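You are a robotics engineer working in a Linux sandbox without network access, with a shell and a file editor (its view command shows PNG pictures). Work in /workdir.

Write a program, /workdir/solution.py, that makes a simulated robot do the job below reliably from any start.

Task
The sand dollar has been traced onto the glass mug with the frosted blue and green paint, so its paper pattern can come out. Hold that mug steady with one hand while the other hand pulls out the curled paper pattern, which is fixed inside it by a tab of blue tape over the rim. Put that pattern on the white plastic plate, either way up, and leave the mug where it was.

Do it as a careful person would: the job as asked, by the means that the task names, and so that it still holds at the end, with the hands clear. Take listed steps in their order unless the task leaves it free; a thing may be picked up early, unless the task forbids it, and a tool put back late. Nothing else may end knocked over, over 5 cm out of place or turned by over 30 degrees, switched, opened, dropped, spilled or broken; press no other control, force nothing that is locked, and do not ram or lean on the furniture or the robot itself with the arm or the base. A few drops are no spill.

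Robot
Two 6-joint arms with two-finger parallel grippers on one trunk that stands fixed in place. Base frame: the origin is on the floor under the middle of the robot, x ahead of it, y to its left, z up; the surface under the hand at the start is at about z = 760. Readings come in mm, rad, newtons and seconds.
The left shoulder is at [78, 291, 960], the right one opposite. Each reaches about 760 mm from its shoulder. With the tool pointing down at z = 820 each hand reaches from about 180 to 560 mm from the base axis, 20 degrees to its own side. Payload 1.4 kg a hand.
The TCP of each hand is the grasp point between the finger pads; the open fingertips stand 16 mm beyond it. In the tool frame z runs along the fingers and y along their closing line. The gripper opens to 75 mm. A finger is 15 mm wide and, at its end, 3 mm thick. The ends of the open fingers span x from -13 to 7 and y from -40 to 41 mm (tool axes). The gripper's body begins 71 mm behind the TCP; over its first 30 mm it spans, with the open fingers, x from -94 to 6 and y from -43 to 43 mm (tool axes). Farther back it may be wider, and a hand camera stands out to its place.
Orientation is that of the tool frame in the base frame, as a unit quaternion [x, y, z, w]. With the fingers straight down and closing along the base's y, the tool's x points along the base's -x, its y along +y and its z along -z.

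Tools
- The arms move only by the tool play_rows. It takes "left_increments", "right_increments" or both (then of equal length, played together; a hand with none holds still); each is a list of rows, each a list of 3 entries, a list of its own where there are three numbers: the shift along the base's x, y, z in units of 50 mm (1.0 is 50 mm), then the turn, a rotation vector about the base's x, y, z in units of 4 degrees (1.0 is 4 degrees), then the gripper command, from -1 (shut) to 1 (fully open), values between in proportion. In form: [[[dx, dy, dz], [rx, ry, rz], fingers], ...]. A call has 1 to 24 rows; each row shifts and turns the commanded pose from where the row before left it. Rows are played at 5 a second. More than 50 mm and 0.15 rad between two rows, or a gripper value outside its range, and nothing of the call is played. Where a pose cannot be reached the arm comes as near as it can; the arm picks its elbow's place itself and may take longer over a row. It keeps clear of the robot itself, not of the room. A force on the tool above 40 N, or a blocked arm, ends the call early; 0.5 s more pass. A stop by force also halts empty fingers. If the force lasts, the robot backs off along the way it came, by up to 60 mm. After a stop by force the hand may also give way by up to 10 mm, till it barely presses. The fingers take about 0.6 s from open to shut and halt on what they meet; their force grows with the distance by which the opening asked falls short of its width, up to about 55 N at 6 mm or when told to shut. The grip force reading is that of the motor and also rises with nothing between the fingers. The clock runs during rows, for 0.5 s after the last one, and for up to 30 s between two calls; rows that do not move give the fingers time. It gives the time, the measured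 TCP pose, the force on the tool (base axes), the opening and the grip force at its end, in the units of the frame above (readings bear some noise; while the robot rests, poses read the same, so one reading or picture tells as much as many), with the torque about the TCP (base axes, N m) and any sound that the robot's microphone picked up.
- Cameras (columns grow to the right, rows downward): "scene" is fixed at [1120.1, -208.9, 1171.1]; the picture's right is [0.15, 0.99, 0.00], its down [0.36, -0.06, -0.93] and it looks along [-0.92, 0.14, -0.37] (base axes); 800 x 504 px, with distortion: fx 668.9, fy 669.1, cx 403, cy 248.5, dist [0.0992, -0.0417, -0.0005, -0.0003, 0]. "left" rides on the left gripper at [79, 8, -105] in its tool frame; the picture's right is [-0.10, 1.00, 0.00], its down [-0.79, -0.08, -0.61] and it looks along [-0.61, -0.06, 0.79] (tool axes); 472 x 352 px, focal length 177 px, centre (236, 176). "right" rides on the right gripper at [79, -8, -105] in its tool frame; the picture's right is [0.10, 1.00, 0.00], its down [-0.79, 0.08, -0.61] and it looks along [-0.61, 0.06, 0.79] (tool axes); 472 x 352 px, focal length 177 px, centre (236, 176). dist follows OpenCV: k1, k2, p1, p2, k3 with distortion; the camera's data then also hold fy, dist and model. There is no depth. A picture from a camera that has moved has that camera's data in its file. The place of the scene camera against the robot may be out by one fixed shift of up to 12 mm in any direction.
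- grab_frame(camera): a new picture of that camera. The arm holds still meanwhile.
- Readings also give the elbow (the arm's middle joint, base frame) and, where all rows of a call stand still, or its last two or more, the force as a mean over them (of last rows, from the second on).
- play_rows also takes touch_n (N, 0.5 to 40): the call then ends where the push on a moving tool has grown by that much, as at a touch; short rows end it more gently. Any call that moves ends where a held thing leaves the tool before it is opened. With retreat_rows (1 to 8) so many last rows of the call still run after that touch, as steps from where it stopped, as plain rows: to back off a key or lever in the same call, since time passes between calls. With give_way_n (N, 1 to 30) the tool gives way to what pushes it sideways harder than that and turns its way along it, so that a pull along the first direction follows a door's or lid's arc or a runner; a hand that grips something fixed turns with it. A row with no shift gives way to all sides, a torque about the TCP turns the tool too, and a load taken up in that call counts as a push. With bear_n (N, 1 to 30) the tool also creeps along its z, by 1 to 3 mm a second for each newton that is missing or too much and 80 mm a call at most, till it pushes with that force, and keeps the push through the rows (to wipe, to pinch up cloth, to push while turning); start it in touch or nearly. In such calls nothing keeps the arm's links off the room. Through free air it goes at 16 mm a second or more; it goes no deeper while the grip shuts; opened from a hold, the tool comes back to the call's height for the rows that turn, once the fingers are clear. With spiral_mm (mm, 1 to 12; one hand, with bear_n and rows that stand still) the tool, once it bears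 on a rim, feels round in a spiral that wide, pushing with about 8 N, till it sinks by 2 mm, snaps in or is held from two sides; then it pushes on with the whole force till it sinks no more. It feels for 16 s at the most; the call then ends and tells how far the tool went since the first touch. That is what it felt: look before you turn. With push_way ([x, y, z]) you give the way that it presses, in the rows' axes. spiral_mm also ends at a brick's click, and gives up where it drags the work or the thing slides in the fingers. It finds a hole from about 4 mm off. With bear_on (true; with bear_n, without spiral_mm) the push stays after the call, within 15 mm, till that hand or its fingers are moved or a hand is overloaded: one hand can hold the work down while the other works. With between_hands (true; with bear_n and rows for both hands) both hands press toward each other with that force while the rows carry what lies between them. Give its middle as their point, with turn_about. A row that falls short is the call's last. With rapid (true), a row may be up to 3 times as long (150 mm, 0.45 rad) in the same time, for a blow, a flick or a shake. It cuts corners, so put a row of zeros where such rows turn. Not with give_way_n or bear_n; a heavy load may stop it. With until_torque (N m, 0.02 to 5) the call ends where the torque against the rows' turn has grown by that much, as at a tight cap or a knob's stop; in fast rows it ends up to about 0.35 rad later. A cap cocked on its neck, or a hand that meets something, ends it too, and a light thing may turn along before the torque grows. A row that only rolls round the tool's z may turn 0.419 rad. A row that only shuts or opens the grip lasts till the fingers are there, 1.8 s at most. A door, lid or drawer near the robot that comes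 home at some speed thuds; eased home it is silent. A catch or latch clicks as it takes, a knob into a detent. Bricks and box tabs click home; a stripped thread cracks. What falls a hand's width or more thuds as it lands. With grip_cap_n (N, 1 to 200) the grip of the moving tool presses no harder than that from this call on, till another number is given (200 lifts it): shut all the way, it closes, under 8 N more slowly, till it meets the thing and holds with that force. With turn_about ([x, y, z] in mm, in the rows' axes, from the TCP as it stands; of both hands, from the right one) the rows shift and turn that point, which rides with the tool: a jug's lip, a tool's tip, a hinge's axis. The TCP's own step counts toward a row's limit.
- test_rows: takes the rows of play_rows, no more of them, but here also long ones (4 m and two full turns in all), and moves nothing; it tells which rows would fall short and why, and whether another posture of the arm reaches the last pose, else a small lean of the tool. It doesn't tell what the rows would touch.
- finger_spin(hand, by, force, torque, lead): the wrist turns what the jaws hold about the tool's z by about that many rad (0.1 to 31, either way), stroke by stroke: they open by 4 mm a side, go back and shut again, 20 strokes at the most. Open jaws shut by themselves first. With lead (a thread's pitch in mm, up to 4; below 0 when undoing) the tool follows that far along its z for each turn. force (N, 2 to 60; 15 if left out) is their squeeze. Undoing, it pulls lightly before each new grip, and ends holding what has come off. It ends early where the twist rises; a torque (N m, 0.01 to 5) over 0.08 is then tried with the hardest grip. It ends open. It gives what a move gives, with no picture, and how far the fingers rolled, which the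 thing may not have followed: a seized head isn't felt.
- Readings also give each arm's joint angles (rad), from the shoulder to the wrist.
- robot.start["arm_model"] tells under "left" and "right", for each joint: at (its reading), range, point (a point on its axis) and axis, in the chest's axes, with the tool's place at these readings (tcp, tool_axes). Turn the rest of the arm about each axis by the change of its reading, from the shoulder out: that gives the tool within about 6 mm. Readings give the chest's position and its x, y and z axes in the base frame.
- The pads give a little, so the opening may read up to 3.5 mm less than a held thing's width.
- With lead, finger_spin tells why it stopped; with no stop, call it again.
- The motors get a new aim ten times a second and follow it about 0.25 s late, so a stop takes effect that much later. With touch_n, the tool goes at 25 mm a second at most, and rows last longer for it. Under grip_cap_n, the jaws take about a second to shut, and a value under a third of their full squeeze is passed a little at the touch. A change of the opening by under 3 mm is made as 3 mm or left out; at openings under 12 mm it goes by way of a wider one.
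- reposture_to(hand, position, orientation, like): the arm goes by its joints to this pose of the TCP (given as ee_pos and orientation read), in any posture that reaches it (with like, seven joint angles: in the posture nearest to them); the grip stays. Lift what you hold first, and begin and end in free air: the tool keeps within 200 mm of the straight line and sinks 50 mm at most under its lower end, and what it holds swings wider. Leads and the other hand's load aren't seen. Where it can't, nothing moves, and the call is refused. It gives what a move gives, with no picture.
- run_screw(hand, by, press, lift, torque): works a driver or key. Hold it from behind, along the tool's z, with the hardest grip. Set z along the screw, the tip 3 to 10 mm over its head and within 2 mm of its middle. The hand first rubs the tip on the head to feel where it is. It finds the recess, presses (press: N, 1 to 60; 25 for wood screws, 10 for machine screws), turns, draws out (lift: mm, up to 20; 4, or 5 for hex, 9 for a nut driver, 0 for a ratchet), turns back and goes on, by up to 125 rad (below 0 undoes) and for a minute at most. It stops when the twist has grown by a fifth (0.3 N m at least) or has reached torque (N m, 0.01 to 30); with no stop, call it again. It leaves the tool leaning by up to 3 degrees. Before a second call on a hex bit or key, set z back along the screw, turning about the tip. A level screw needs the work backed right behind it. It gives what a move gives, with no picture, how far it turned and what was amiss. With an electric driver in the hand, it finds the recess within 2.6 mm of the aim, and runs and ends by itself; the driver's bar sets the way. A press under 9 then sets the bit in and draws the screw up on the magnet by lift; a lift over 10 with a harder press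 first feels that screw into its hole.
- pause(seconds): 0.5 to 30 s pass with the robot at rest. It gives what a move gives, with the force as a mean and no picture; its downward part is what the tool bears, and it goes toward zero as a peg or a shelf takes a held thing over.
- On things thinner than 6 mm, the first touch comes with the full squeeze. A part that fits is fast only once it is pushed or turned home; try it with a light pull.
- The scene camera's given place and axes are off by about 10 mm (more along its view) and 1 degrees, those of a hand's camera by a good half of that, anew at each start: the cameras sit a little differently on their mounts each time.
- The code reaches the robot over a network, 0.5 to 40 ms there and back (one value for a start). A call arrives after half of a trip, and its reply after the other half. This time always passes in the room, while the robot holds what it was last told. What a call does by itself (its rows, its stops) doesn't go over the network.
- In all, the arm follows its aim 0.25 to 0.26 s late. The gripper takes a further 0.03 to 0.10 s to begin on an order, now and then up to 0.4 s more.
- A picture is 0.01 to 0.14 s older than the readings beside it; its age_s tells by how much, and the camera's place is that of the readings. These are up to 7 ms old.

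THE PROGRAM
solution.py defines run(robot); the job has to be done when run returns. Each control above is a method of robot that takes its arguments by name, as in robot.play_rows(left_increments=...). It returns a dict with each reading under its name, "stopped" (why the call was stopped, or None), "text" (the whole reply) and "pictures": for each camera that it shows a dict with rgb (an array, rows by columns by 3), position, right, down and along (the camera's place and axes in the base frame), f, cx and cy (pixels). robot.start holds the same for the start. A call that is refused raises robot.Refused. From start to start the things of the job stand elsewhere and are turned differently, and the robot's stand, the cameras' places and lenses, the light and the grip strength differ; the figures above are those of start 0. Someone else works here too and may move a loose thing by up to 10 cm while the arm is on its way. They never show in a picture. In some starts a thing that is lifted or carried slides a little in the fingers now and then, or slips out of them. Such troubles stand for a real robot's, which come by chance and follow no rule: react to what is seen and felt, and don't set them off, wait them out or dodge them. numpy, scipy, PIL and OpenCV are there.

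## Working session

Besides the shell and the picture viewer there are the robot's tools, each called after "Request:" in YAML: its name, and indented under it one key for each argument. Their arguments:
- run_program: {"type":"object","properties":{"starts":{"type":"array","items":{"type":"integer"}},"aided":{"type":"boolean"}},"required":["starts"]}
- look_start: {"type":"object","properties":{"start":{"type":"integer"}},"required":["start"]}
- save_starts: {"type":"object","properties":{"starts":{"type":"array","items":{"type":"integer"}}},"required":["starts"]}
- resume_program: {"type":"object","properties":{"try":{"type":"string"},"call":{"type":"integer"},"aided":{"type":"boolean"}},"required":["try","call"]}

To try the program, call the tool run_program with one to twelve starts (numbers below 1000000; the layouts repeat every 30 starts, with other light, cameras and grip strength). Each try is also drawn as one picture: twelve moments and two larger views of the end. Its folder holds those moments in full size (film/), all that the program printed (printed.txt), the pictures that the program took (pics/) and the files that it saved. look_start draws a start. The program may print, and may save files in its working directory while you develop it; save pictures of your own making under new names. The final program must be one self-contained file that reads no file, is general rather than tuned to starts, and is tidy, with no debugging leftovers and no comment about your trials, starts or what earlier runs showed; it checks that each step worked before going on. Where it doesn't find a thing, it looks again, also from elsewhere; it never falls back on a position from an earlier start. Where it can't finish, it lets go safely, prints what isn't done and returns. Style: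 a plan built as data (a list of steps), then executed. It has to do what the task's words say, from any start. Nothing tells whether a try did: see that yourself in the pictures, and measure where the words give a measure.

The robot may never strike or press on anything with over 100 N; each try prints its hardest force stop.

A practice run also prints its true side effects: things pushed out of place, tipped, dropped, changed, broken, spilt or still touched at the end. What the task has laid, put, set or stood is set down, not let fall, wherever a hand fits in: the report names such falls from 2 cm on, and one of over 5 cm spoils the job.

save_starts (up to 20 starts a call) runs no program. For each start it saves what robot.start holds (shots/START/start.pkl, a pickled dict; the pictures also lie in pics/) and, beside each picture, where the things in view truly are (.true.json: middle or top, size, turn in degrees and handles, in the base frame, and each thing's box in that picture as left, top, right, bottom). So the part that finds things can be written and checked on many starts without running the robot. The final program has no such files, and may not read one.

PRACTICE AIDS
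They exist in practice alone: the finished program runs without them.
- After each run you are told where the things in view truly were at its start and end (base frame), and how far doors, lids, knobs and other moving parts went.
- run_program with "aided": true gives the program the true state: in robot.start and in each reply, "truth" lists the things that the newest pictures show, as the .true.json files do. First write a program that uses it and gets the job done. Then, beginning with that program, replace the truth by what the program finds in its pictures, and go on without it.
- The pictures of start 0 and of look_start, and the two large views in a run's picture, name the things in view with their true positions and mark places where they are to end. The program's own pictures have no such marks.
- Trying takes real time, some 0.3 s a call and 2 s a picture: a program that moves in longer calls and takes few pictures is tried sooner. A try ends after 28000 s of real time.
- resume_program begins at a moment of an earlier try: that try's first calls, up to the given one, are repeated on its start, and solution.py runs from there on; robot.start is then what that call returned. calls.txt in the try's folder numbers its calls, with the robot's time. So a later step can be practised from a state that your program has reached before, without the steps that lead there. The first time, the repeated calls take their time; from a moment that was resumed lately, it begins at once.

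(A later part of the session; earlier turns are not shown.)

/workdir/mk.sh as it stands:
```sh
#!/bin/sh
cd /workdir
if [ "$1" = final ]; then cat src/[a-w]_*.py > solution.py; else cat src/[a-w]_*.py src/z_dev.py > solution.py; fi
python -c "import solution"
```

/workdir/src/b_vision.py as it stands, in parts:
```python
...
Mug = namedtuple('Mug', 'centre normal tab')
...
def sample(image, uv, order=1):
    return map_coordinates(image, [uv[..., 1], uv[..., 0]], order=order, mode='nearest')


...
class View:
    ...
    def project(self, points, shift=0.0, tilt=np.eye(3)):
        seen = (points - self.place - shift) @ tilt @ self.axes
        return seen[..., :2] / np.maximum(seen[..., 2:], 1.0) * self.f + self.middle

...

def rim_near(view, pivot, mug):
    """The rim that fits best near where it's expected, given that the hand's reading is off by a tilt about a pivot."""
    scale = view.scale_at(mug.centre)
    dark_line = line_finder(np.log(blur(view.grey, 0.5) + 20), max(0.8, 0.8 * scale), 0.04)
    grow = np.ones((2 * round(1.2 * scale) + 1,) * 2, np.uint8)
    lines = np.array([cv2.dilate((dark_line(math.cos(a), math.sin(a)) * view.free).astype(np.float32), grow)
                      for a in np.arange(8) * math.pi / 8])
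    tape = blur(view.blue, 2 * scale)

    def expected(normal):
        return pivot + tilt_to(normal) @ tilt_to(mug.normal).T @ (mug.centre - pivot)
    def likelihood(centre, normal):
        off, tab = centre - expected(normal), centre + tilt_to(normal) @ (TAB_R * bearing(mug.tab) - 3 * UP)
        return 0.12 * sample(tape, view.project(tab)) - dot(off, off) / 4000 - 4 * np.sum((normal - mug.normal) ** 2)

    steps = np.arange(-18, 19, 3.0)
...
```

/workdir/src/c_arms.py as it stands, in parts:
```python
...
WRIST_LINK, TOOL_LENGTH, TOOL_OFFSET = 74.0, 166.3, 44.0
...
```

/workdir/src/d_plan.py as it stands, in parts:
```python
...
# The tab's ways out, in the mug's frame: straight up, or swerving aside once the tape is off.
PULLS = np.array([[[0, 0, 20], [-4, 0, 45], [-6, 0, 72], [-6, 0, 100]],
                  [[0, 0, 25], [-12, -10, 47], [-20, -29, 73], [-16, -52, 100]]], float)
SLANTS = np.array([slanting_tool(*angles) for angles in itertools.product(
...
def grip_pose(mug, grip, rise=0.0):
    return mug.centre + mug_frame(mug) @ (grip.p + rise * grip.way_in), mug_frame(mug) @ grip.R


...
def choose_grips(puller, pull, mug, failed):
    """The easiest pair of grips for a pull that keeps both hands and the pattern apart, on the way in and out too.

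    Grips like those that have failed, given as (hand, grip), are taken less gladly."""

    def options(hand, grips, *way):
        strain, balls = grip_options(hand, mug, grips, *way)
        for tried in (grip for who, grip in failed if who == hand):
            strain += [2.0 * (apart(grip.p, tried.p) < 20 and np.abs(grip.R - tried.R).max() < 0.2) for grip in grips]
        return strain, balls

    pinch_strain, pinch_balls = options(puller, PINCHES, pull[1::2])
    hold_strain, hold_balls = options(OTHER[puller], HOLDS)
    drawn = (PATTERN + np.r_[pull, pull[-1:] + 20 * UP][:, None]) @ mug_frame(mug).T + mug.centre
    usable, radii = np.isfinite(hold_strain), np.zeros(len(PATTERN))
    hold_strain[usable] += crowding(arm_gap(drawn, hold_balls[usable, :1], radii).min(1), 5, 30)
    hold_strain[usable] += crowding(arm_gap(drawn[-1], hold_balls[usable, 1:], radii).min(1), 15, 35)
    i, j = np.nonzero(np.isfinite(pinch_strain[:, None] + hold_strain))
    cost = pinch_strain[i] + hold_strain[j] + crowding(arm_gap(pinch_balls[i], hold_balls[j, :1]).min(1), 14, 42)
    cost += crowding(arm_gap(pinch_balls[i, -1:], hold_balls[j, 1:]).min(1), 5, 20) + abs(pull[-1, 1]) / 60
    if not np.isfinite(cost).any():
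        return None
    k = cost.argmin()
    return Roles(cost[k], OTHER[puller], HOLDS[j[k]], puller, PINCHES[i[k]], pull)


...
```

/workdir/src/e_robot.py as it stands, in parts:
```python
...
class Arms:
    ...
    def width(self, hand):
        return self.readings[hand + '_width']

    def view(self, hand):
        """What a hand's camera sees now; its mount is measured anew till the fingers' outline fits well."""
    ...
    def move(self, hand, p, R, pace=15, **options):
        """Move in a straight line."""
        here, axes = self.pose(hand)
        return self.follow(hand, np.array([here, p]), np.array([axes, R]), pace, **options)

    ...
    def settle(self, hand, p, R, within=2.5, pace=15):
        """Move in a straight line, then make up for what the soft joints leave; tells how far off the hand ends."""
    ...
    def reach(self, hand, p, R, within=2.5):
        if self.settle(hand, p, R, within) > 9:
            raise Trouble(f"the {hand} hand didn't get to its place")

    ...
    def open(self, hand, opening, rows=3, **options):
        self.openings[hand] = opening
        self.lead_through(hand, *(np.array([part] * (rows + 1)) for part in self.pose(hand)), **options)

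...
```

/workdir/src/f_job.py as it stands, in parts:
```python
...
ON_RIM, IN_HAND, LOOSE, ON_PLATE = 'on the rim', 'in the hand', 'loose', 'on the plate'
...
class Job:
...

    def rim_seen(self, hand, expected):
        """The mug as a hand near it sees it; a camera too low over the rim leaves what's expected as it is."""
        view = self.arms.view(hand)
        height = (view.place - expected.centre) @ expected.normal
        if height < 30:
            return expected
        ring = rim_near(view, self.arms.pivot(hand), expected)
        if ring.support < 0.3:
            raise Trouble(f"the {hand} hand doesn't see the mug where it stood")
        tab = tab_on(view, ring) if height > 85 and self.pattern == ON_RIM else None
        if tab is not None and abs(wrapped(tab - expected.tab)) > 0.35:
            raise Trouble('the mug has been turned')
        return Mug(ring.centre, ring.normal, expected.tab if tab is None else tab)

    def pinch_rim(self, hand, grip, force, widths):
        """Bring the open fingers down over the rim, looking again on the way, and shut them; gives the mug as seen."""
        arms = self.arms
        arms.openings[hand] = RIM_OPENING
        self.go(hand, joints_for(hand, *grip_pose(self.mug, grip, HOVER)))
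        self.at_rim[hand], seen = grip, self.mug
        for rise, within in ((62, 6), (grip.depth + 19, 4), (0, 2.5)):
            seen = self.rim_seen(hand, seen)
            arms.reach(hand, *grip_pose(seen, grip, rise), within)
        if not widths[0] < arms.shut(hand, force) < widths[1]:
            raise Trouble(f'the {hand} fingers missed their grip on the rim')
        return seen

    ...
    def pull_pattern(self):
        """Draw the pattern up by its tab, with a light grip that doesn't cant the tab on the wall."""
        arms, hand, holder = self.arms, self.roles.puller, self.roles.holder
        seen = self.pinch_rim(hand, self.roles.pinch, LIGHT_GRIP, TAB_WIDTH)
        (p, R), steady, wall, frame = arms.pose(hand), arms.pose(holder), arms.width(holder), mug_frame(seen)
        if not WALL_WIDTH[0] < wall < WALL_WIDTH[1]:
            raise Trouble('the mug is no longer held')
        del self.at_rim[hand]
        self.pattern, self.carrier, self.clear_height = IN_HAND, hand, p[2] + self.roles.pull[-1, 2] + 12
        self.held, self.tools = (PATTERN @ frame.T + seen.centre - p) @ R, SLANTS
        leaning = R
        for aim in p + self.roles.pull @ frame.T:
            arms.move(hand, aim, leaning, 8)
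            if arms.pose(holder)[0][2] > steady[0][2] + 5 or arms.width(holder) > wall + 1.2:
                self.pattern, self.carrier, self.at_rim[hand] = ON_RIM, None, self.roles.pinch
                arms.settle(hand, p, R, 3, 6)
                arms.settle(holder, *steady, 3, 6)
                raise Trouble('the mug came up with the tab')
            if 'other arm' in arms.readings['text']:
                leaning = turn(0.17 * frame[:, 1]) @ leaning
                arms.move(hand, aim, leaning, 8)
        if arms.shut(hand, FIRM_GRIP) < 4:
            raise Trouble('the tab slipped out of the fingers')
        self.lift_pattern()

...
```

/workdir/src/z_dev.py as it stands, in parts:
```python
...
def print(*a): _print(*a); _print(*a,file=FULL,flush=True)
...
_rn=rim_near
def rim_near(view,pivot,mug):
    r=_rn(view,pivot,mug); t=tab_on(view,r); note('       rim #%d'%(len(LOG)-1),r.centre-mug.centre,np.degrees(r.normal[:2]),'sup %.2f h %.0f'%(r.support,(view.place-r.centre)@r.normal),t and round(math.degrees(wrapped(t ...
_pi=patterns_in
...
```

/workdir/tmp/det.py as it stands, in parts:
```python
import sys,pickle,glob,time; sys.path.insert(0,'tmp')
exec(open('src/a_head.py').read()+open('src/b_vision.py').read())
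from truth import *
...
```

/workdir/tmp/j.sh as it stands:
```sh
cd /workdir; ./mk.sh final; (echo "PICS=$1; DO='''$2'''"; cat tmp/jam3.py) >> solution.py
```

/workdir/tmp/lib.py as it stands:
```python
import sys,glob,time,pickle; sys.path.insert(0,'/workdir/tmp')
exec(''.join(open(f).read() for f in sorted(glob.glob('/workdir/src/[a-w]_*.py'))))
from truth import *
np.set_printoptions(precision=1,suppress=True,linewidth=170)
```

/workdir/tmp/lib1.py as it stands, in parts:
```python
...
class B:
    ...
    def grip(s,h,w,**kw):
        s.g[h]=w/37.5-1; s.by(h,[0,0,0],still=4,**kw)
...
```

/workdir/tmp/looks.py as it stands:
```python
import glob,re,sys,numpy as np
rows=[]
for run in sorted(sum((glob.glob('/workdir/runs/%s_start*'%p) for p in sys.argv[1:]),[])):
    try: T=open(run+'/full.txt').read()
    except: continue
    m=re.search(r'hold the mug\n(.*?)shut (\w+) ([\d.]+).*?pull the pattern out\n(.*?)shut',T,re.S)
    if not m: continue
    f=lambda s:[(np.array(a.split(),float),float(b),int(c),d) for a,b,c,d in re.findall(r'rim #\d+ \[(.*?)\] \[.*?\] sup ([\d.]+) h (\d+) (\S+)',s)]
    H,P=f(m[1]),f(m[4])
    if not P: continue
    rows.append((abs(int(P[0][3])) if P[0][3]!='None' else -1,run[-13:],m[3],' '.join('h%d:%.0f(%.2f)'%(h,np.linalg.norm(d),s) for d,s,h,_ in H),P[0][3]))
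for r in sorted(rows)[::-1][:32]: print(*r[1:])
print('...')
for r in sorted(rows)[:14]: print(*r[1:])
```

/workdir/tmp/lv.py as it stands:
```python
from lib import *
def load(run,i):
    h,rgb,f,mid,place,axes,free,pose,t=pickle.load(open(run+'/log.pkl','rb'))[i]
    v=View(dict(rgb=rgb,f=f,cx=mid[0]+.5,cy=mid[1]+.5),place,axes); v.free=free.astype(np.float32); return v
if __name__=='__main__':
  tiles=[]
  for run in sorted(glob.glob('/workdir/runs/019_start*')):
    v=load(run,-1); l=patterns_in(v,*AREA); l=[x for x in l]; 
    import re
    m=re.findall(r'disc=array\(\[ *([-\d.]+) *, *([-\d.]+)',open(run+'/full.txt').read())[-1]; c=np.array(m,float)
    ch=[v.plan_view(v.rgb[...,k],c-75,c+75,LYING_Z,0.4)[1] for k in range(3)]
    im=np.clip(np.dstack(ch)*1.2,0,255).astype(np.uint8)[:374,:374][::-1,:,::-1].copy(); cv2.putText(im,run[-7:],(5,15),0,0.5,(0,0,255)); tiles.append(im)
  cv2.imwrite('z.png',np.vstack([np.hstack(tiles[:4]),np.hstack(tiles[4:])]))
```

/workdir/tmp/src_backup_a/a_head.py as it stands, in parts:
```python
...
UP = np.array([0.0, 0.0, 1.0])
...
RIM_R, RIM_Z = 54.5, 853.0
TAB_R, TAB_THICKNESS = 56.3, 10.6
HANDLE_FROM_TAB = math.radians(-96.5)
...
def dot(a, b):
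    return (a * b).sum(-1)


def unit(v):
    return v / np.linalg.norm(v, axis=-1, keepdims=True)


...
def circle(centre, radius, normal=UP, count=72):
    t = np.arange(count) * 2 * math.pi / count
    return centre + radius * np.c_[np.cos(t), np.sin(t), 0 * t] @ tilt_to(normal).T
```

```bash
cd /workdir/tmp; cat p1.py | head -20; cat > r1.py <<'E'
from lv import *
import re,sys
def crop(v,rings,s=2.6):
    im=cv2.resize(np.clip(v.rgb[...,::-1]*1.2,0,255).astype(np.uint8),None,fx=s,fy=s,interpolation=cv2.INTER_CUBIC)
    for r,c in zip(rings,((0,0,255),(0,200,0))):
        uv=(v.project(circle(r.centre,RIM_R,r.normal,60))+.5)*s
        for p in uv: cv2.circle(im,(int(p[0]),int(p[1])),1,c,-1)
    m=uv.mean(0).astype(int); x,y=np.clip(m[0]-300,0,im.shape[1]-600),np.clip(m[1]-150,0,im.shape[0]-300)
    return im[y:y+300,x:x+600]
def chain(run):
    T=open(run+'/full.txt').read(); L=pickle.load(open(run+'/log.pkl','rb'))
    m=re.findall(r'mug \w+ \(array\(\[(.*?)\]\), (\d+)',T.split('have the mug')[0])[-1]
    mug=Mug(np.r_[np.array(m[0].split(','),float),RIM_Z],UP,math.radians(int(m[1])))
    ids=[int(i) for i in re.findall(r'rim #(\d+)',T.split('pull the pattern')[0])]
    return mug,[(load(run,i),L[i][7]) for i in ids]
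def pivot(pose): p,R=pose; return p - (TOOL_LENGTH + WRIST_LINK) * R[:, 2] * [1, 1, 0]
if __name__=='__main__':
  tiles=[]
  for run in ('042_start4137','042_start3003','031_start5247'):
    mug,views=chain('/workdir/runs/'+run); row=[]
    for v,pose in views:
        r=rim_near(v,pivot(pose),mug); print(run,r.centre-mug.centre,r.support); row.append(crop(v,[r,mug])); mug=Mug(r.centre,r.normal,mug.tab)
    tiles.append(np.hstack(row[-2:]))
  cv2.imwrite('../z.png',np.vstack(tiles))
E
python r1.py
```

```text
from lv import *
def draw(v,rings,sc=1.5):
    im=cv2.resize(v.rgb[...,::-1].astype(np.uint8),None,fx=sc,fy=sc,interpolation=cv2.INTER_CUBIC)
    for r,col in zip(rings,((0,0,255),(0,200,0),(255,0,0))):
        for u in v.project(circle(r.centre,PLATE_R,r.normal,60)): cv2.circle(im,tuple(np.round((u+.5)*sc-.5).astype(int).tolist()),1,col,-1)
    return im
if __name__=='__main__':
  tiles=[]
  for run,times in (('030_start4125',(79,110)),('030_start4135',(69,71))):
    run='/workdir/runs/'+run; L=pickle.load(open(run+'/log.pkl','rb'))
    for t in times:
        i=int(np.argmin([abs(l[-1]-t) for l in L])); v=load(run,i); c=np.array([520,-265.]) if '4125' in run else np.array([428,-200.])
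        rings=plates_in(v,c-110,c+110); print(run,i,L[i][0],v.place,[(r.centre,np.degrees(r.normal[:2]),round(r.support,2)) for r in rings])
        tiles.append(draw(v,rings))
  cv2.imwrite('../z.png',np.vstack([np.hstack(tiles[:2]),np.hstack(tiles[2:])]))
042_start4137 [-5.2  4.   6.8] 0.5166666666666667
042_start4137 [11.4  6.1 -3.2] 0.6
042_start3003 [-5.1 17.8  4.3] 0.525
042_start3003 [0.2 2.  2.1] 0.425
042_start3003 [-0.7  2.5 -1.7] 0.4
031_start5247 [-4.5  4.3  6.6] 0.48333333333333334
031_start5247 [ 9.3  2.9 -5.3] 0.4166666666666667
```

View /workdir/z.png

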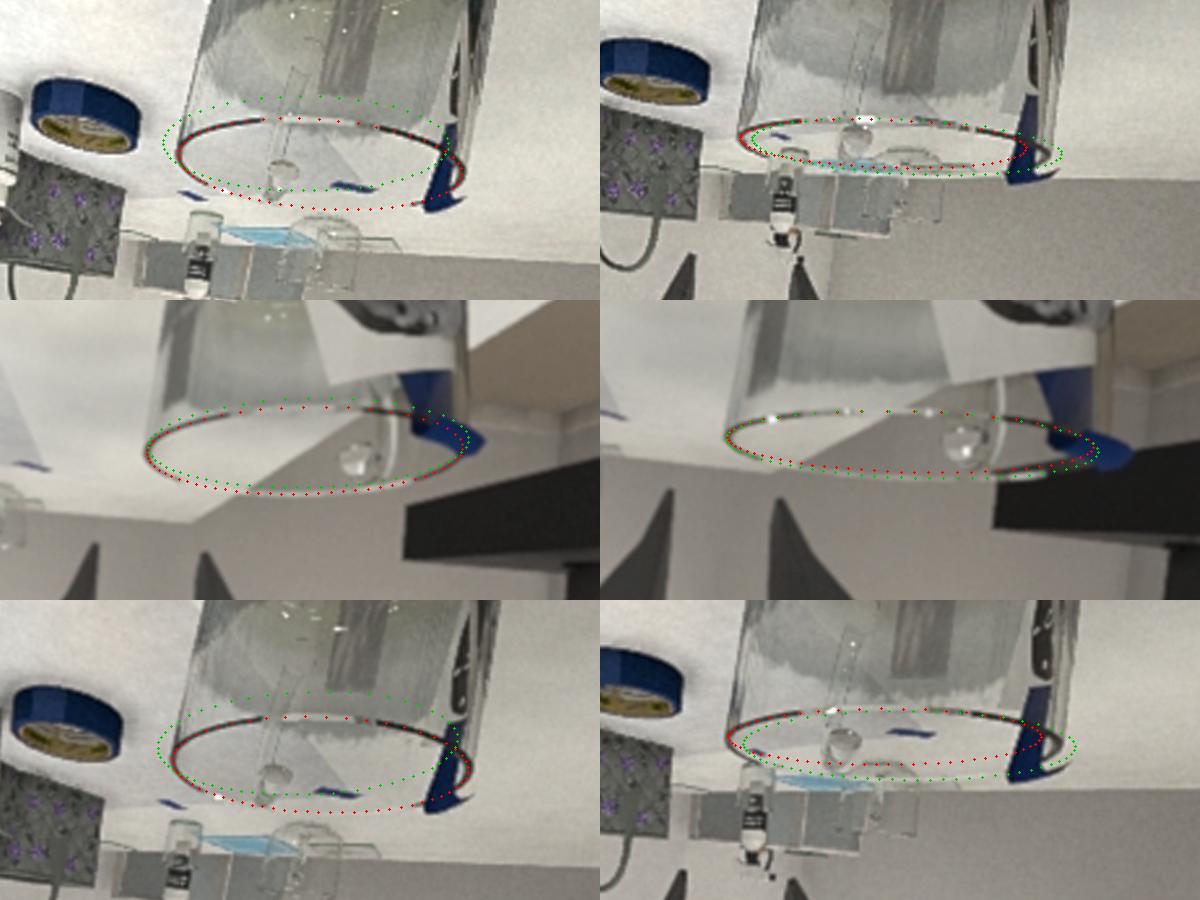

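```bash
cd /workdir; python - <<'E'
p='src/b_vision.py'; s=open(p).read()
old='''def rim_near(view, pivot, mug):
    """The rim that fits best near where it's expected, given that the hand's reading is off by a tilt about a pivot."""
'''
new='''def rim_near(view, pivot, mug, trust):
    """The rim that fits best near where it's expected, given that the hand's reading is off by a tilt about a pivot.

    A rim farther than some millimetres from there has to fit better by the trust in that expectation."""
'''
assert old in s; s=s.replace(old,new)
old="""        return 0.12 * sample(tape, view.project(tab)) - dot(off, off) / 4000 - 4 * np.sum((normal - mug.normal) ** 2)
"""
new="""        surprise = dot(off, off) / 4000 + trust * np.minimum(dot(centre - mug.centre, centre - mug.centre) / 120, 1)
        return 0.12 * sample(tape, view.project(tab)) - surprise - 4 * np.sum((normal - mug.normal) ** 2)
"""
assert old in s; open(p,'w').write(s.replace(old,new))
E
./mk.sh final; cd tmp; cat lib.py | head -12; cat > r2.py <<'E'
from r1 import *
from multiprocessing import Pool
def one(a):
    run,trust=a
    try: mug,views=chain(run)
    except Exception as e: return None
    if 'fetched' in open(run+'/full.txt').read(): return None
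    out=[]; last=None
    for k,(v,pose) in enumerate(views):
        r=rim_near(v,pivot(pose),mug,trust if k else 0); d=r.centre-mug.centre; ray=unit((r.centre-v.place)*[1,1,0])
        out.append('h%d %.0f/%.0f(%.2f)'%((v.place-r.centre)@r.normal,np.linalg.norm(d),d@ray,r.support)); mug=Mug(r.centre,r.normal,mug.tab)
        if k: last=max(last or 0,np.linalg.norm(d))
    return last or 0,run[-13:],' '.join(out)
if __name__=='__main__':
    runs=sorted(sum((glob.glob('/workdir/runs/%s_start*'%p) for p in '022 030 031 032 035 042'.split()),[]))
    with Pool() as P:
        res=[P.map(one,[(r,t) for r in runs]) for t in (0,0.25)]
    for a,b in zip(*res):
        if a and max(a[0],b[0])>4.5: print(a[1],a[2],' | ',b[2])
E
nproc; OMP_NUM_THREADS=1 python r2.py
```

```text
import sys,glob,time,pickle; sys.path.insert(0,'/workdir/tmp')
exec(''.join(open(f).read() for f in sorted(glob.glob('/workdir/src/[a-w]_*.py'))))
from truth import *
np.set_printoptions(precision=1,suppress=True,linewidth=170)
2
022_start3003 h66 20/20(0.42) h32 8/7(0.47)  |  h66 20/20(0.42) h32 8/7(0.47)
022_start3010 h60 8/4(0.51) h39 5/5(0.45)  |  h60 8/4(0.51) h36 0/-0(0.47)
022_start3027 h65 8/-1(0.50) h37 9/6(0.42)  |  h65 8/-1(0.50) h36 5/-1(0.43)
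030_start4113 h54 15/-13(0.56) h32 5/3(0.55)  |  h54 15/-13(0.56) h32 5/3(0.55)
030_start4135 h61 30/25(0.43) h33 7/-6(0.42)  |  h61 30/25(0.43) h33 7/-6(0.42)
030_start4137 h60 9/1(0.48) h31 8/5(0.54)  |  h60 9/1(0.48) h28 4/-1(0.58)
031_start3003 h55 15/-13(0.58) h33 6/4(0.57)  |  h55 15/-13(0.58) h33 6/4(0.57)
031_start4135 h61 29/23(0.44) h32 6/-5(0.40)  |  h61 29/23(0.44) h32 6/-5(0.40)
031_start5223 h47 14/-11(0.52) h29 6/4(0.50)  |  h47 14/-11(0.52) h29 6/4(0.50)
031_start5247 h63 9/2(0.48) h33 11/6(0.42)  |  h63 9/2(0.48) h34 6/-2(0.42)
s/032_start27 h61 8/2(0.52) h36 4/-1(0.45)  |  h61 8/2(0.52) h31 5/0(0.45)
ns/032_start3 h59 18/-16(0.55) h40 5/3(0.54)  |  h59 18/-16(0.55) h40 5/3(0.54)
042_start4135 h61 30/24(0.44) h32 7/-5(0.42)  |  h61 30/24(0.44) h33 6/-5(0.42)
042_start4137 h61 9/2(0.52) h31 13/10(0.60)  |  h61 9/2(0.52) h27 5/-0(0.53)
042_start5247 h64 9/3(0.51) h31 5/-2(0.55)  |  h64 9/3(0.51) h31 5/-2(0.55)
```

```bash
cd /workdir; python - <<'E'
p='src/f_job.py'; s=open(p).read()
s=s.replace("def rim_seen(self, hand, expected):","def rim_seen(self, hand, expected, trust):").replace("rim_near(view, self.arms.pivot(hand), expected)","rim_near(view, self.arms.pivot(hand), expected, trust)")
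old="""        for rise, within in ((62, 6), (grip.depth + 19, 4), (0, 2.5)):
            seen = self.rim_seen(hand, seen)
"""
new="""        for trust, rise, within in ((0, 62, 6), (0.25, grip.depth + 19, 4), (0.25, 0, 2.5)):
            seen = self.rim_seen(hand, seen, trust)
"""
assert old in s; open(p,'w').write(s.replace(old,new))
p='src/z_dev.py'; s=open(p).read()
s=s.replace("def rim_near(view,pivot,mug):","def rim_near(view,pivot,mug,trust):").replace("_rn(view,pivot,mug)","_rn(view,pivot,mug,trust)"); open(p,'w').write(s)
p='src/a_head.py'; s=open(p).read()
s=s.replace("TAB_R, TAB_THICKNESS = 56.3, 10.6","TAB_R = 56.3"); open(p,'w').write(s)
E
sh tmp/j.sh 0 "
arms.shut(o,45); arms.shut(hand,30)
p,R=arms.pose(hand); q,Q=arms.pose(o)
def probe(n,shift=np.zeros(3),rot=np.zeros(3)):
    arms.move(hand,p+shift+12*UP,turn(rot)@R,5); arms.move(hand,p+shift+12*UP,turn(rot)@R,5); r=arms.readings
    print(n,'w',r['left_width'],'at',arms.pose(hand)[0]-p,r['left_force'],'holder',arms.pose(o)[0]-q,r['right_width'],'pop' in r['text'])
    arms.move(o,q,Q,5)
probe('plain')
probe('in',-9*out)
probe('out',7*out)
probe('tang+',9*tang)
probe('tang-',-9*tang)
probe('yaw+',rot=0.2*UP)
probe('yaw-',rot=-0.2*UP)
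probe('lean in',rot=-0.15*tang)
probe('lean out',rot=0.15*tang)
probe('roll+',rot=0.2*out)
probe('roll-',rot=-0.2*out)
probe('plain',12*UP)
"
```

```text
(no output)
```

Request:
resume_program:
  try: "038_start7"
  call: 68

```text
start 7: the program ran to its end; ended at 185 s after 40 calls; force stops 0; side effects: mug is still touched; pattern is still touched; picture: runs/043_start7/film.png
truly, at the start (base frame, mm): painted glass mug middle [416.0, 249.0, 807.0], turned 151.0 degrees; taped pattern middle [404.0, 301.0, 822.0], turned 151.0 degrees; plastic plate middle [355.0, -153.0, 769.0], turned 24.0 degrees; masking tape roll middle [691.0, 359.0, 772.0], turned -65.0 degrees
truly, at the end (base frame, mm): painted glass mug middle [435.0, 270.0, 817.0], turned 136.0 degrees; taped pattern middle [433.0, 327.0, 836.0], turned 133.0 degrees; plastic plate middle [355.0, -153.0, 769.0], turned 24.0 degrees; masking tape roll middle [691.0, 359.0, 772.0], turned -65.0 degrees; primer cap middle [758.0, 321.0, 841.0], turned -6.0 degrees; primer bottle middle [758.0, 321.0, 803.0], turned -6.0 degrees; spare pattern middle [820.0, 317.0, 760.0], its own corners [[781.0, 300.0, 760.0], [819.0, 274.0, 760.0], [859.0, 335.0, 760.0], [821.0, 360.0, 760.0]], 100% lying open; sand dollar pattern middle [825.0, 305.0, 761.0], its own corners [[782.0, 302.0, 761.0], [810.0, 265.0, 761.0], [869.0, 309.0, 761.0], [840.0, 346.0, 761.0]], 100% lying open; nozzle cap middle [860.0, 371.0, 877.0], turned -111.0 degrees; soft-grip flat brush middle [750.0, 65.0, 765.0], turned 18.0 degrees; soft-grip round brush middle [749.0, 52.0, 764.0], turned 22.0 degrees; nozzle cap middle [883.0, 360.0, 876.0], turned -121.0 degrees; gold outliner tube middle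 [879.0, 398.0, 822.0], turned -111.0 degrees
plain w 10.2 at [-1.7  2.5  6.5] [0.2, 1.7, -7.0] holder [-1.1  2.4  3. ] 4.8 False
in w 9.9 at [-3.   0.6  8.3] [3.3, 5.1, -6.6] holder [0.2 0.3 0.8] 5.1 False
out w 9.6 at [-1.6  3.5  9.1] [-2.8, 0.2, -5.5] holder [-1.5  1.7  1.7] 5.1 False
tang+ w 9.6 at [-6.1  6.2 12.5] [6.7, 1.8, -3.9] holder [-0.9  2.8  3.2] 5.1 False
tang- w 9.9 at [ 5.3 -3.   9.8] [-1.1, 4.9, -5.8] holder [ 5.2 -1.1 -0.1] 5.1 False
yaw+ w 11.5 at [-5.9  2.1  8.7] [-1.4, 2.7, -6.1] holder [-3.3 -0.6 -0.4] 5.1 False
yaw- w 9.6 at [ 3.7 -1.6 12.4] [6.6, 1.8, -3.2] holder [1.5 3.2 2.6] 5.1 False
lean in w 10.6 at [-2.  -0.7 13. ] [0.4, 3.0, -2.9] holder [ 2.4 -1.9  0.3] 4.8 False
lean out w 9.3 at [-0.8  0.8 10.3] [-3.4, 0.8, -6.1] holder [-0.4 -0.5 -1.3] 4.8 False
roll+ w 9.6 at [ 2.2 -1.5 11.9] [-0.2, 1.6, -3.4] holder [ 1.3 -0.4  0. ] 4.8 False
roll- w 9.6 at [-2.2  1.4 10. ] [-1.1, -0.2, -5.6] holder [ 0.1 -0.6 -1.5] 4.8 False
plain w 9.6 at [ 2.   4.1 22.9] [-0.2, 3.5, -6.0] holder [3.  4.3 6. ] 4.8 False
```

```bash
cd /workdir; python - <<'E'
p='src/f_job.py'; s=open(p).read()
old="""        for trust, rise, within in ((0, 62, 6), (0.25, grip.depth + 19, 4), (0.25, 0, 2.5)):
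            seen = self.rim_seen(hand, seen, trust)
            arms.reach(hand, *grip_pose(seen, grip, rise), within)
"""
new="""        for trust, rise, within in ((0, 62, 6), (0.25, grip.depth + 19, 4), (0.25, -2, 2.5)):
            seen = self.rim_seen(hand, seen, trust)
            arms.reach(hand, *grip_pose(seen, grip, rise), within)
        arms.move(hand, *grip_pose(seen, grip, 1.5))  # coming from below, the hand doesn't sink as its fingers meet the rim
"""
assert old in s; s=s.replace(old,new)
old="""            if arms.pose(holder)[0][2] > steady[0][2] + 5 or arms.width(holder) > wall + 1.2:
                self.pattern, self.carrier, self.at_rim[hand] = ON_RIM, None, self.roles.pinch
                arms.settle(hand, p, R, 3, 6)
                arms.settle(holder, *steady, 3, 6)
"""
new="""            if arms.pose(holder)[0][2] > steady[0][2] + 3.5 or arms.width(holder) > wall + 1:
                self.pattern, self.carrier, self.at_rim[hand] = ON_RIM, None, self.roles.pinch
                arms.move(holder, *steady, 5)
                arms.move(hand, p + 2 * UP, R, 5)
"""
assert old in s; open(p,'w').write(s.replace(old,new))
p='src/d_plan.py'; s=open(p).read()
old="""PULLS = np.array([[[0, 0, 20], [-4, 0, 45], [-6, 0, 72], [-6, 0, 100]],
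                  [[0, 0, 25], [-12, -10, 47], [-20, -29, 73], [-16, -52, 100]]], float)"""
new="""PULLS = np.array([[[0, 0, 18], [-2, 0, 31], [-4, 0, 45], [-6, 0, 72], [-6, 0, 100]],
                  [[0, 0, 18], [-3, -2, 31], [-12, -10, 47], [-20, -29, 73], [-16, -52, 100]]], float)"""
assert old in s; s=s.replace(old,new).replace("pull[1::2]","pull[2::2]"); open(p,'w').write(s)
E
./mk.sh
```

```text
(no output)
```

Request:
run_program:
  starts: [3003,4137,5247,6007,6013,6025,6030,6038,6044,6049,6053,6058]

```text
start 3003: the program ran to its end; ended at 116 s after 67 calls; force stops 0; side effects: none; picture: runs/044_start3003/film.png
truly, at the start (base frame, mm): painted glass mug middle [414.0, 130.0, 807.0], turned -35.0 degrees; taped pattern middle [420.0, 77.0, 822.0], turned -35.0 degrees; plastic plate middle [460.0, -245.0, 769.0], turned -54.0 degrees; mixing cup middle [670.0, -385.0, 780.0], turned -90.0 degrees
truly, at the end (base frame, mm): painted glass mug middle [414.0, 130.0, 807.0], turned -35.0 degrees; taped pattern middle [459.0, -236.0, 774.0], turned -86.0 degrees; plastic plate middle [460.0, -245.0, 769.0], turned -54.0 degrees; stirring stick middle [620.0, -500.0, 761.0], turned -84.0 degrees
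roles left 14.6 (352, 54) (122, 54) -52.0 
Done.

start 4137: the program ran to its end; ended at 107 s after 62 calls; force stops 0; side effects: none; picture: runs/044_start4137/film.png
truly, at the start (base frame, mm): painted glass mug middle [506.0, 240.0, 807.0], turned -128.0 degrees; taped pattern middle [452.0, 237.0, 822.0], turned -128.0 degrees; plastic plate middle [455.0, -120.0, 769.0], turned -16.0 degrees; masking tape roll middle [741.0, 309.0, 772.0], turned -65.0 degrees; primer cap middle [808.0, 271.0, 841.0], turned -6.0 degrees
truly, at the end (base frame, mm): painted glass mug middle [504.0, 239.0, 807.0], turned -125.0 degrees; taped pattern middle [443.0, -113.0, 774.0], turned -124.0 degrees; plastic plate middle [455.0, -120.0, 769.0], turned -16.0 degrees; stirring stick middle [620.0, -500.0, 761.0], turned -84.0 degrees
truly, parts that move: grey bottle flip lid turns from 0 (shut) to 150 (open) degrees: -0 at the start, -0 to -0 on the way, -0 at the end
roles left 9.3 (4, 0) (171, 62) 0.0 
Done.

start 5247: the program ran to its end; ended at 104 s after 60 calls; force stops 0; side effects: none; picture: runs/044_start5247/film.png
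truly, at the start (base frame, mm): painted glass mug middle [506.0, 240.0, 807.0], turned -128.0 degrees; taped pattern middle [452.0, 237.0, 822.0], turned -128.0 degrees; plastic plate middle [455.0, -120.0, 769.0], turned -16.0 degrees; masking tape roll middle [741.0, 309.0, 772.0], turned -65.0 degrees
truly, at the end (base frame, mm): painted glass mug middle [502.0, 239.0, 807.0], turned -121.0 degrees; taped pattern middle [442.0, -115.0, 774.0], turned -111.0 degrees; plastic plate middle [455.0, -120.0, 769.0], turned -16.0 degrees; stirring stick middle [620.0, -500.0, 761.0], turned -84.0 degrees
truly, parts that move: grey bottle flip lid turns from 0 (shut) to 150 (open) degrees: -0 at the start, -0 to -0 on the way, -0 at the end
roles left 9.3 (4, 0) (171, 62) 0.0 
Done.

start 6007: the program ran to its end; ended at 110 s after 64 calls; force stops 0; side effects: none; picture: runs/044_start6007/film.png
truly, at the start (base frame, mm): painted glass mug middle [416.0, 249.0, 807.0], turned 151.0 degrees; taped pattern middle [404.0, 301.0, 822.0], turned 151.0 degrees; plastic plate middle [355.0, -153.0, 769.0], turned 24.0 degrees
truly, at the end (base frame, mm): painted glass mug middle [416.0, 250.0, 807.0], turned 151.0 degrees; taped pattern middle [347.0, -145.0, 774.0], turned -167.0 degrees; plastic plate middle [355.0, -153.0, 769.0], turned 24.0 degrees; stirring stick middle [570.0, -450.0, 761.0], turned -84.0 degrees; mixing cup middle [620.0, -335.0, 780.0], turned -90.0 degrees
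roles left 8.0 (5, 12) (231, 62) 0.0 
Done.

start 6013: the program ran to its end; ended at 128 s after 73 calls; force stops 0; side effects: none; picture: runs/044_start6013/film.png
truly, at the start (base frame, mm): painted glass mug middle [451.0, 105.0, 807.0], turned -64.0 degrees; taped pattern middle [431.0, 56.0, 822.0], turned -64.0 degrees; plastic plate middle [545.0, -208.0, 769.0], turned -93.0 degrees
truly, at the end (base frame, mm): painted glass mug middle [450.0, 106.0, 807.0], turned -61.0 degrees; taped pattern middle [541.0, -218.0, 774.0], turned -39.0 degrees; plastic plate middle [545.0, -208.0, 769.0], turned -93.0 degrees
roles left 10.6 (352, 54) (119, 38) -52.0 
Done.

start 6025: the program ran to its end; ended at 116 s after 65 calls; force stops 0; side effects: none; picture: runs/044_start6025/film.png
truly, at the start (base frame, mm): painted glass mug middle [520.0, 215.0, 807.0], turned -75.0 degrees; taped pattern middle [490.0, 170.0, 822.0], turned -75.0 degrees; plastic plate middle [428.0, -200.0, 769.0], turned -59.0 degrees
truly, at the end (base frame, mm): painted glass mug middle [526.0, 212.0, 807.0], turned -74.0 degrees; taped pattern middle [425.0, -186.0, 774.0], turned -92.0 degrees; plastic plate middle [428.0, -200.0, 769.0], turned -59.0 degrees; stirring stick middle [620.0, -500.0, 761.0], turned -84.0 degrees
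truly, parts that move: grey bottle flip lid turns from 0 (shut) to 150 (open) degrees: -0 at the start, -0 to -0 on the way, -0 at the end; white bottle flip lid turns from 0 (shut) to 150 (open) degrees: -0 at the start, -0 to -0 on the way, -0 at the end
roles left 16.7 (352, 54) (126, 62) -52.0 
Done.

start 6030: the program ran to its end; ended at 110 s after 62 calls; force stops 0; side effects: none; picture: runs/044_start6030/film.png
truly, at the start (base frame, mm): painted glass mug middle [465.0, 138.0, 807.0], turned -123.0 degrees; taped pattern middle [412.0, 130.0, 822.0], turned -123.0 degrees; plastic plate middle [413.0, -216.0, 769.0], turned -47.0 degrees
truly, at the end (base frame, mm): painted glass mug middle [463.0, 134.0, 807.0], turned -124.0 degrees; taped pattern middle [424.0, -227.0, 769.0], turned -171.0 degrees; plastic plate middle [413.0, -216.0, 769.0], turned -47.0 degrees; stirring stick middle [620.0, -500.0, 761.0], turned -84.0 degrees
roles right 6.9 (9, 48) (208, -10) 0.0 
Done.

start 6038: the program ran to its end; ended at 111 s after 64 calls; force stops 0; side effects: none; picture: runs/044_start6038/film.png
truly, at the start (base frame, mm): painted glass mug middle [470.0, 76.0, 807.0], turned -114.0 degrees; taped pattern middle [419.0, 59.0, 822.0], turned -114.0 degrees; plastic plate middle [416.0, -342.0, 769.0], turned -9.0 degrees; blank glass mug middle [663.0, 681.0, 807.0], turned 70.0 degrees; mixing cup middle [670.0, -385.0, 780.0], turned -90.0 degrees
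truly, at the end (base frame, mm): painted glass mug middle [469.0, 75.0, 807.0], turned -116.0 degrees; taped pattern middle [418.0, -345.0, 769.0], turned -178.0 degrees; plastic plate middle [416.0, -341.0, 769.0], turned -9.0 degrees; stirring stick middle [620.0, -500.0, 761.0], turned -84.0 degrees
truly, parts that move: grey bottle flip lid turns from 0 (shut) to 150 (open) degrees: -0 at the start, -0 to -0 on the way, -0 at the end
roles right 7.2 (9, 48) (205, 30) 0.0 
Done.

start 6044: the program ran to its end; ended at 105 s after 61 calls; force stops 0; side effects: none; picture: runs/044_start6044/film.png
truly, at the start (base frame, mm): painted glass mug middle [353.0, 39.0, 807.0], turned -47.0 degrees; taped pattern middle [348.0, -14.0, 822.0], turned -47.0 degrees; plastic plate middle [407.0, -233.0, 769.0], turned -4.0 degrees; blank glass mug middle [613.0, 631.0, 807.0], turned 70.0 degrees
truly, at the end (base frame, mm): painted glass mug middle [354.0, 38.0, 807.0], turned -47.0 degrees; taped pattern middle [400.0, -241.0, 774.0], turned -24.0 degrees; plastic plate middle [407.0, -233.0, 769.0], turned -4.0 degrees; stirring stick middle [570.0, -550.0, 761.0], turned -84.0 degrees; mixing cup middle [620.0, -435.0, 780.0], turned -90.0 degrees
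roles right 7.3 (356, 0) (191, 38) 0.0 
Done.

start 6049: the program ran to its end; ended at 117 s after 63 calls; force stops 0; side effects: none; picture: runs/044_start6049/film.png
truly, at the start (base frame, mm): painted glass mug middle [548.0, 106.0, 807.0], turned 146.0 degrees; taped pattern middle [541.0, 159.0, 822.0], turned 146.0 degrees; plastic plate middle [481.0, -248.0, 769.0], turned 2.0 degrees
truly, at the end (base frame, mm): painted glass mug middle [546.0, 105.0, 807.0], turned 149.0 degrees; taped pattern middle [469.0, -264.0, 769.0], turned 96.0 degrees; plastic plate middle [481.0, -248.0, 769.0], turned 2.0 degrees
roles left 7.3 (6, 24) (197, 54) 0.0 
Done.

start 6053: the program ran to its end; ended at 114 s after 62 calls; force stops 0; side effects: none; picture: runs/044_start6053/film.png
truly, at the start (base frame, mm): painted glass mug middle [442.0, -2.0, 807.0], turned -176.0 degrees; taped pattern middle [404.0, 36.0, 822.0], turned -176.0 degrees; plastic plate middle [403.0, -192.0, 769.0], turned 178.0 degrees
truly, at the end (base frame, mm): painted glass mug middle [444.0, -4.0, 807.0], turned -175.0 degrees; taped pattern middle [384.0, -193.0, 769.0], turned 98.0 degrees; plastic plate middle [403.0, -192.0, 769.0], turned 178.0 degrees; stirring stick middle [620.0, -450.0, 761.0], turned -84.0 degrees
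roles left 8.1 (5, 12) (195, 46) 0.0 
Done.

start 6058: the program ran to its end; ended at 113 s after 64 calls; force stops 0; side effects: none; picture: runs/044_start6058/film.png
truly, at the start (base frame, mm): painted glass mug middle [423.0, 49.0, 807.0], turned -78.0 degrees; taped pattern middle [391.0, 6.0, 822.0], turned -78.0 degrees; plastic plate middle [463.0, -300.0, 769.0], turned 24.0 degrees; blank glass mug middle [663.0, 681.0, 807.0], turned 70.0 degrees; mixing cup middle [670.0, -385.0, 780.0], turned -90.0 degrees; masking tape roll middle [741.0, 309.0, 772.0], turned -65.0 degrees; stirring stick middle [620.0, -500.0, 761.0], turned -84.0 degrees
truly, at the end (base frame, mm): painted glass mug middle [424.0, 47.0, 807.0], turned -84.0 degrees; taped pattern middle [451.0, -308.0, 769.0], turned 175.0 degrees; plastic plate middle [463.0, -300.0, 769.0], turned 24.0 degrees; stirring stick middle [620.0, -500.0, 761.0], turned -84.0 degrees
roles right 6.4 (9, 48) (221, 22) 0.0 
Done.
```

```bash
cd /workdir/tmp; python shuts.py 044; python looks.py 044 | head -12
```

```text
out  -5.5 dz  0.1 holder  0.4 yaw  0.3 w 10.4 F 23.2 pop 0 Fz  -2.2 rise 18 w 9.6 l044_start5247
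out  -4.3 dz  4.1 holder  0.0 yaw -0.0 w 10.1 F 25.9 pop 0 Fz  -1.9 rise 16 w 9.4 l044_start4137
out  -3.7 dz  1.0 holder -0.1 yaw -0.1 w 10.1 F 19.5 pop 0 Fz  -2.6 rise 16 w 10.1 r044_start6044
out  -3.3 dz  0.4 holder  0.1 yaw  0.6 w  9.6 F 17.8 pop 0 Fz  -3.5 rise 18 w 10.0 l044_start6013
out  -2.8 dz  3.8 holder  0.7 yaw -0.6 w 10.1 F 19.7 pop 0 Fz  -2.8 rise 15 w 10.1 r044_start6038
out  -2.2 dz  3.6 holder  0.1 yaw  0.3 w 10.7 F  7.5 pop 0 Fz  -2.9 rise 17 w 10.4 r044_start6058
out  -2.0 dz  0.7 holder  0.1 yaw  0.2 w 10.4 F 22.2 pop 0 Fz  -3.5 rise 12 w 9.9 r044_start6030
out  -2.0 dz  1.9 holder  0.2 yaw  0.3 w 11.0 F  5.9 pop 0 Fz  -2.5 rise 15 w 9.6 l044_start6053
out  -1.9 dz -2.7 holder -0.6 yaw  0.4 w 11.0 F  5.5 pop 0 Fz  -2.9 rise 16 w 10.8 l044_start6049
out  -0.9 dz  0.5 holder  0.1 yaw  0.1 w 11.5 F  5.9 pop 0 Fz  -2.8 rise 21 w 9.8 l044_start6025
out  -0.7 dz  1.0 holder  0.0 yaw  0.2 w 10.0 F 17.3 pop 0 Fz  -3.1 rise 18 w 9.6 l044_start3003
out   0.6 dz  2.3 holder -0.0 yaw  0.1 w 10.5 F  7.1 pop 0 Fz  -2.8 rise 18 w 10.2 l044_start6007
-2.3880963449938317 1.5965962866240875
044_start6058 4.6 h157:5(0.81) h128:1(0.64) h106:1(0.53) -13
044_start6038 4.6 h140:5(0.71) h111:3(0.64) h86:1(0.57) -12
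044_start5247 7.0 h65:9(0.51) h34:5(0.53) 8
044_start6025 6.6 h55:28(0.45) h33:5(0.42) 6
044_start6013 4.6 h122:12(0.62) h93:1(0.58) h65:1(0.54) 6
044_start3003 5.6 h83:20(0.53) h53:2(0.43) 6
044_start4137 7.0 h61:9(0.49) h28:5(0.57) 3
044_start6049 5.3 h88:7(0.65) h61:3(0.58) h37:1(0.50) 2
044_start6044 4.7 h122:4(0.63) h92:3(0.58) h67:1(0.56) 2
044_start6053 4.6 h100:16(0.64) h76:2(0.64) h53:2(0.65) -1
044_start6007 8.2 h56:13(0.52) h27:4(0.52) -1
044_start6030 5.8 h211:6(0.82) h178:2(0.78) h154:1(0.75) 0
```

```bash
cd /workdir; for s in 5247 4137 6044 6013 6038 6058 6030; do grep -B2 -A2 "heard: pop" runs/044_start$s/full.txt | grep -v heard | cut -c8-150; echo; done
```

```text
    t41 move left [434.6 241.2 854.2] miss [-0.6  0.3  0.6] [ 0.2 -0.1  0.1] q [  -4   55  162   97   -2 -116] [0.8, -0.8, 2.1]
    t42 move left [434.6 241.3 857.7] miss [-3.  -0.4 -1.6] [ 0.   0.7 -0.3] q [  -4   56  161   99   -2 -115] [1.1, 0.7, -0.5]
 shut left 10.4 23.2 [437.6 240.6 856.2]
    t46 move left [437.7 240.9 874.2] miss [-0.2  0.4  0. ] [ 0.1 -0.1  0.1] q [  -4   53  157  103   -2 -116] [1.4, -0.7, -2.2]

    t42 move left [439.9 243.2 855.7] miss [-0.5 -0.7  0.2] [-0.2  0.3 -0.3] q [  -4   62  151  106   -1 -109] [-4.9, 1.3, -0.3]
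    t43 move left [440.1 243.2 859.1] miss [-0.7  1.2 -2.4] [0.2 0.4 0.2] q [  -4   62  151  106   -1 -110] [-2.1, 1.2, -2.2]
 shut left 10.1 25.9 [444.3 244.2 860.8]
    t48 move left [445.1 244.3 878.8] miss [ 1.5  0.4 -2.1] [-0.1 -0.3  0.1] q [  -4   60  146  111    0 -110] [0.3, -0.1, -1.8]

    t47 move right [331.8  -7.3 859.2] miss [-0.9 -0.9  0. ] [-0.1  0.   0.3] q [ 72  52 165  90   0 138] [0.7, 1.0, 1.6]
    t47 move right [331.6  -7.5 862.7] miss [-1.9 -2.3 -1.3] [-0.5  0.5  0.2] q [ 71  52 164  93   0 138] [-2.2, -2.7, -1.3]
 shut right 10.1 19.5 [332.3  -7.2 862.4]
    t52 move right [331.3  -8.  880.4] miss [ 0.4 -0.4 -1.6] [-0.1 -0.1 -0.1] q [ 71  50 160  97  -1 138] [4.9, 3.2, -1.6]

    t54 move left [411.6  36.5 881. ] miss [ 0.8  0.6 -0. ] [-0.2  0.1  0.3] q [-57  22 238 -51 -22   7] [-1.7, 0.8, 1.3]
    t55 move left [410.1  38.2 884.3] miss [ 0.6 -0.5 -0.2] [-0.1  0.3 -0.2] q [-56  21 238 -48 -23   8] [3.3, -3.0, -3.2]
 shut left 9.6 17.8 [412.3  40.8 884.5]
    t60 move left [411.4  42.8 902.4] miss [1.9 0.2 0.4] [-0.1 -0.2 -0.3] q [-55  15 236 -41 -23   9] [0.8, -1.5, -3.5]

    t51 move right [400.4  77.3 862.4] miss [ 0.5 -0.8 -0. ] [-0.2 -0.1  0.1] q [ 76  52 185  -4  30 -22] [-5.3, -5.8, 2.0]
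    t51 move right [399.9  75.9 865.9] miss [-1.  -0.8 -4.4] [-0.2  0.4  0.1] q [ 76  52 185  -3  30 -22] [1.7, 1.0, -3.4]
 shut right 10.1 19.7 [402.7  76.2 865.3]
    t56 move right [403.3  75.6 883.3] miss [ 0.2 -1.5 -2.9] [-0.4  0.4 -0. ] q [ 75  48 182   2  29 -22] [0.3, 0.2, -2.8]

    t51 move right [371.   11.7 851.1] miss [-0.1  0.1 -0.4] [-0.  -0.1  0. ] q [ 61  48 187  34  70 -96] [-0.9, -2.3, 2.8]
    t52 move right [371.1  10.4 854.7] miss [-1.  -1.3 -3.4] [-0.3  0.4 -0.1] q [ 60  48 187  35  70 -97] [0.2, 0.1, -3.0]
 shut right 10.7 7.5 [372.   10.5 854.9]
    t57 move right [371.5  10.9 872.9] miss [-0.6  1.3 -0.8] [ 0.2 -0.1  0.4] q [ 60  44 184  42  71 -97] [0.1, 0.2, -2.9]

    t50 move right [404.5 148.2 864.7] miss [0.2 0.2 2.1] [ 0.  -0.2 -0.2] q [ 90  67 160   0  11 -17] [-4.9, -6.0, 1.6]
    t51 move right [403.6 146.9 868.2] miss [-0.2 -2.1 -4. ] [-0.3  0.5 -0. ] q [ 89  67 161   1  12 -17] [2.4, 3.1, -1.9]
 shut right 10.4 22.2 [405.4 144.4 864.9]
    t55 move right [404.2 144.4 882.9] miss [-1.1 -1.2 -6. ] [-0.6  0.3 -0. ] q [ 89  64 159   5  11 -18] [0.3, -0.4, -3.5]
```

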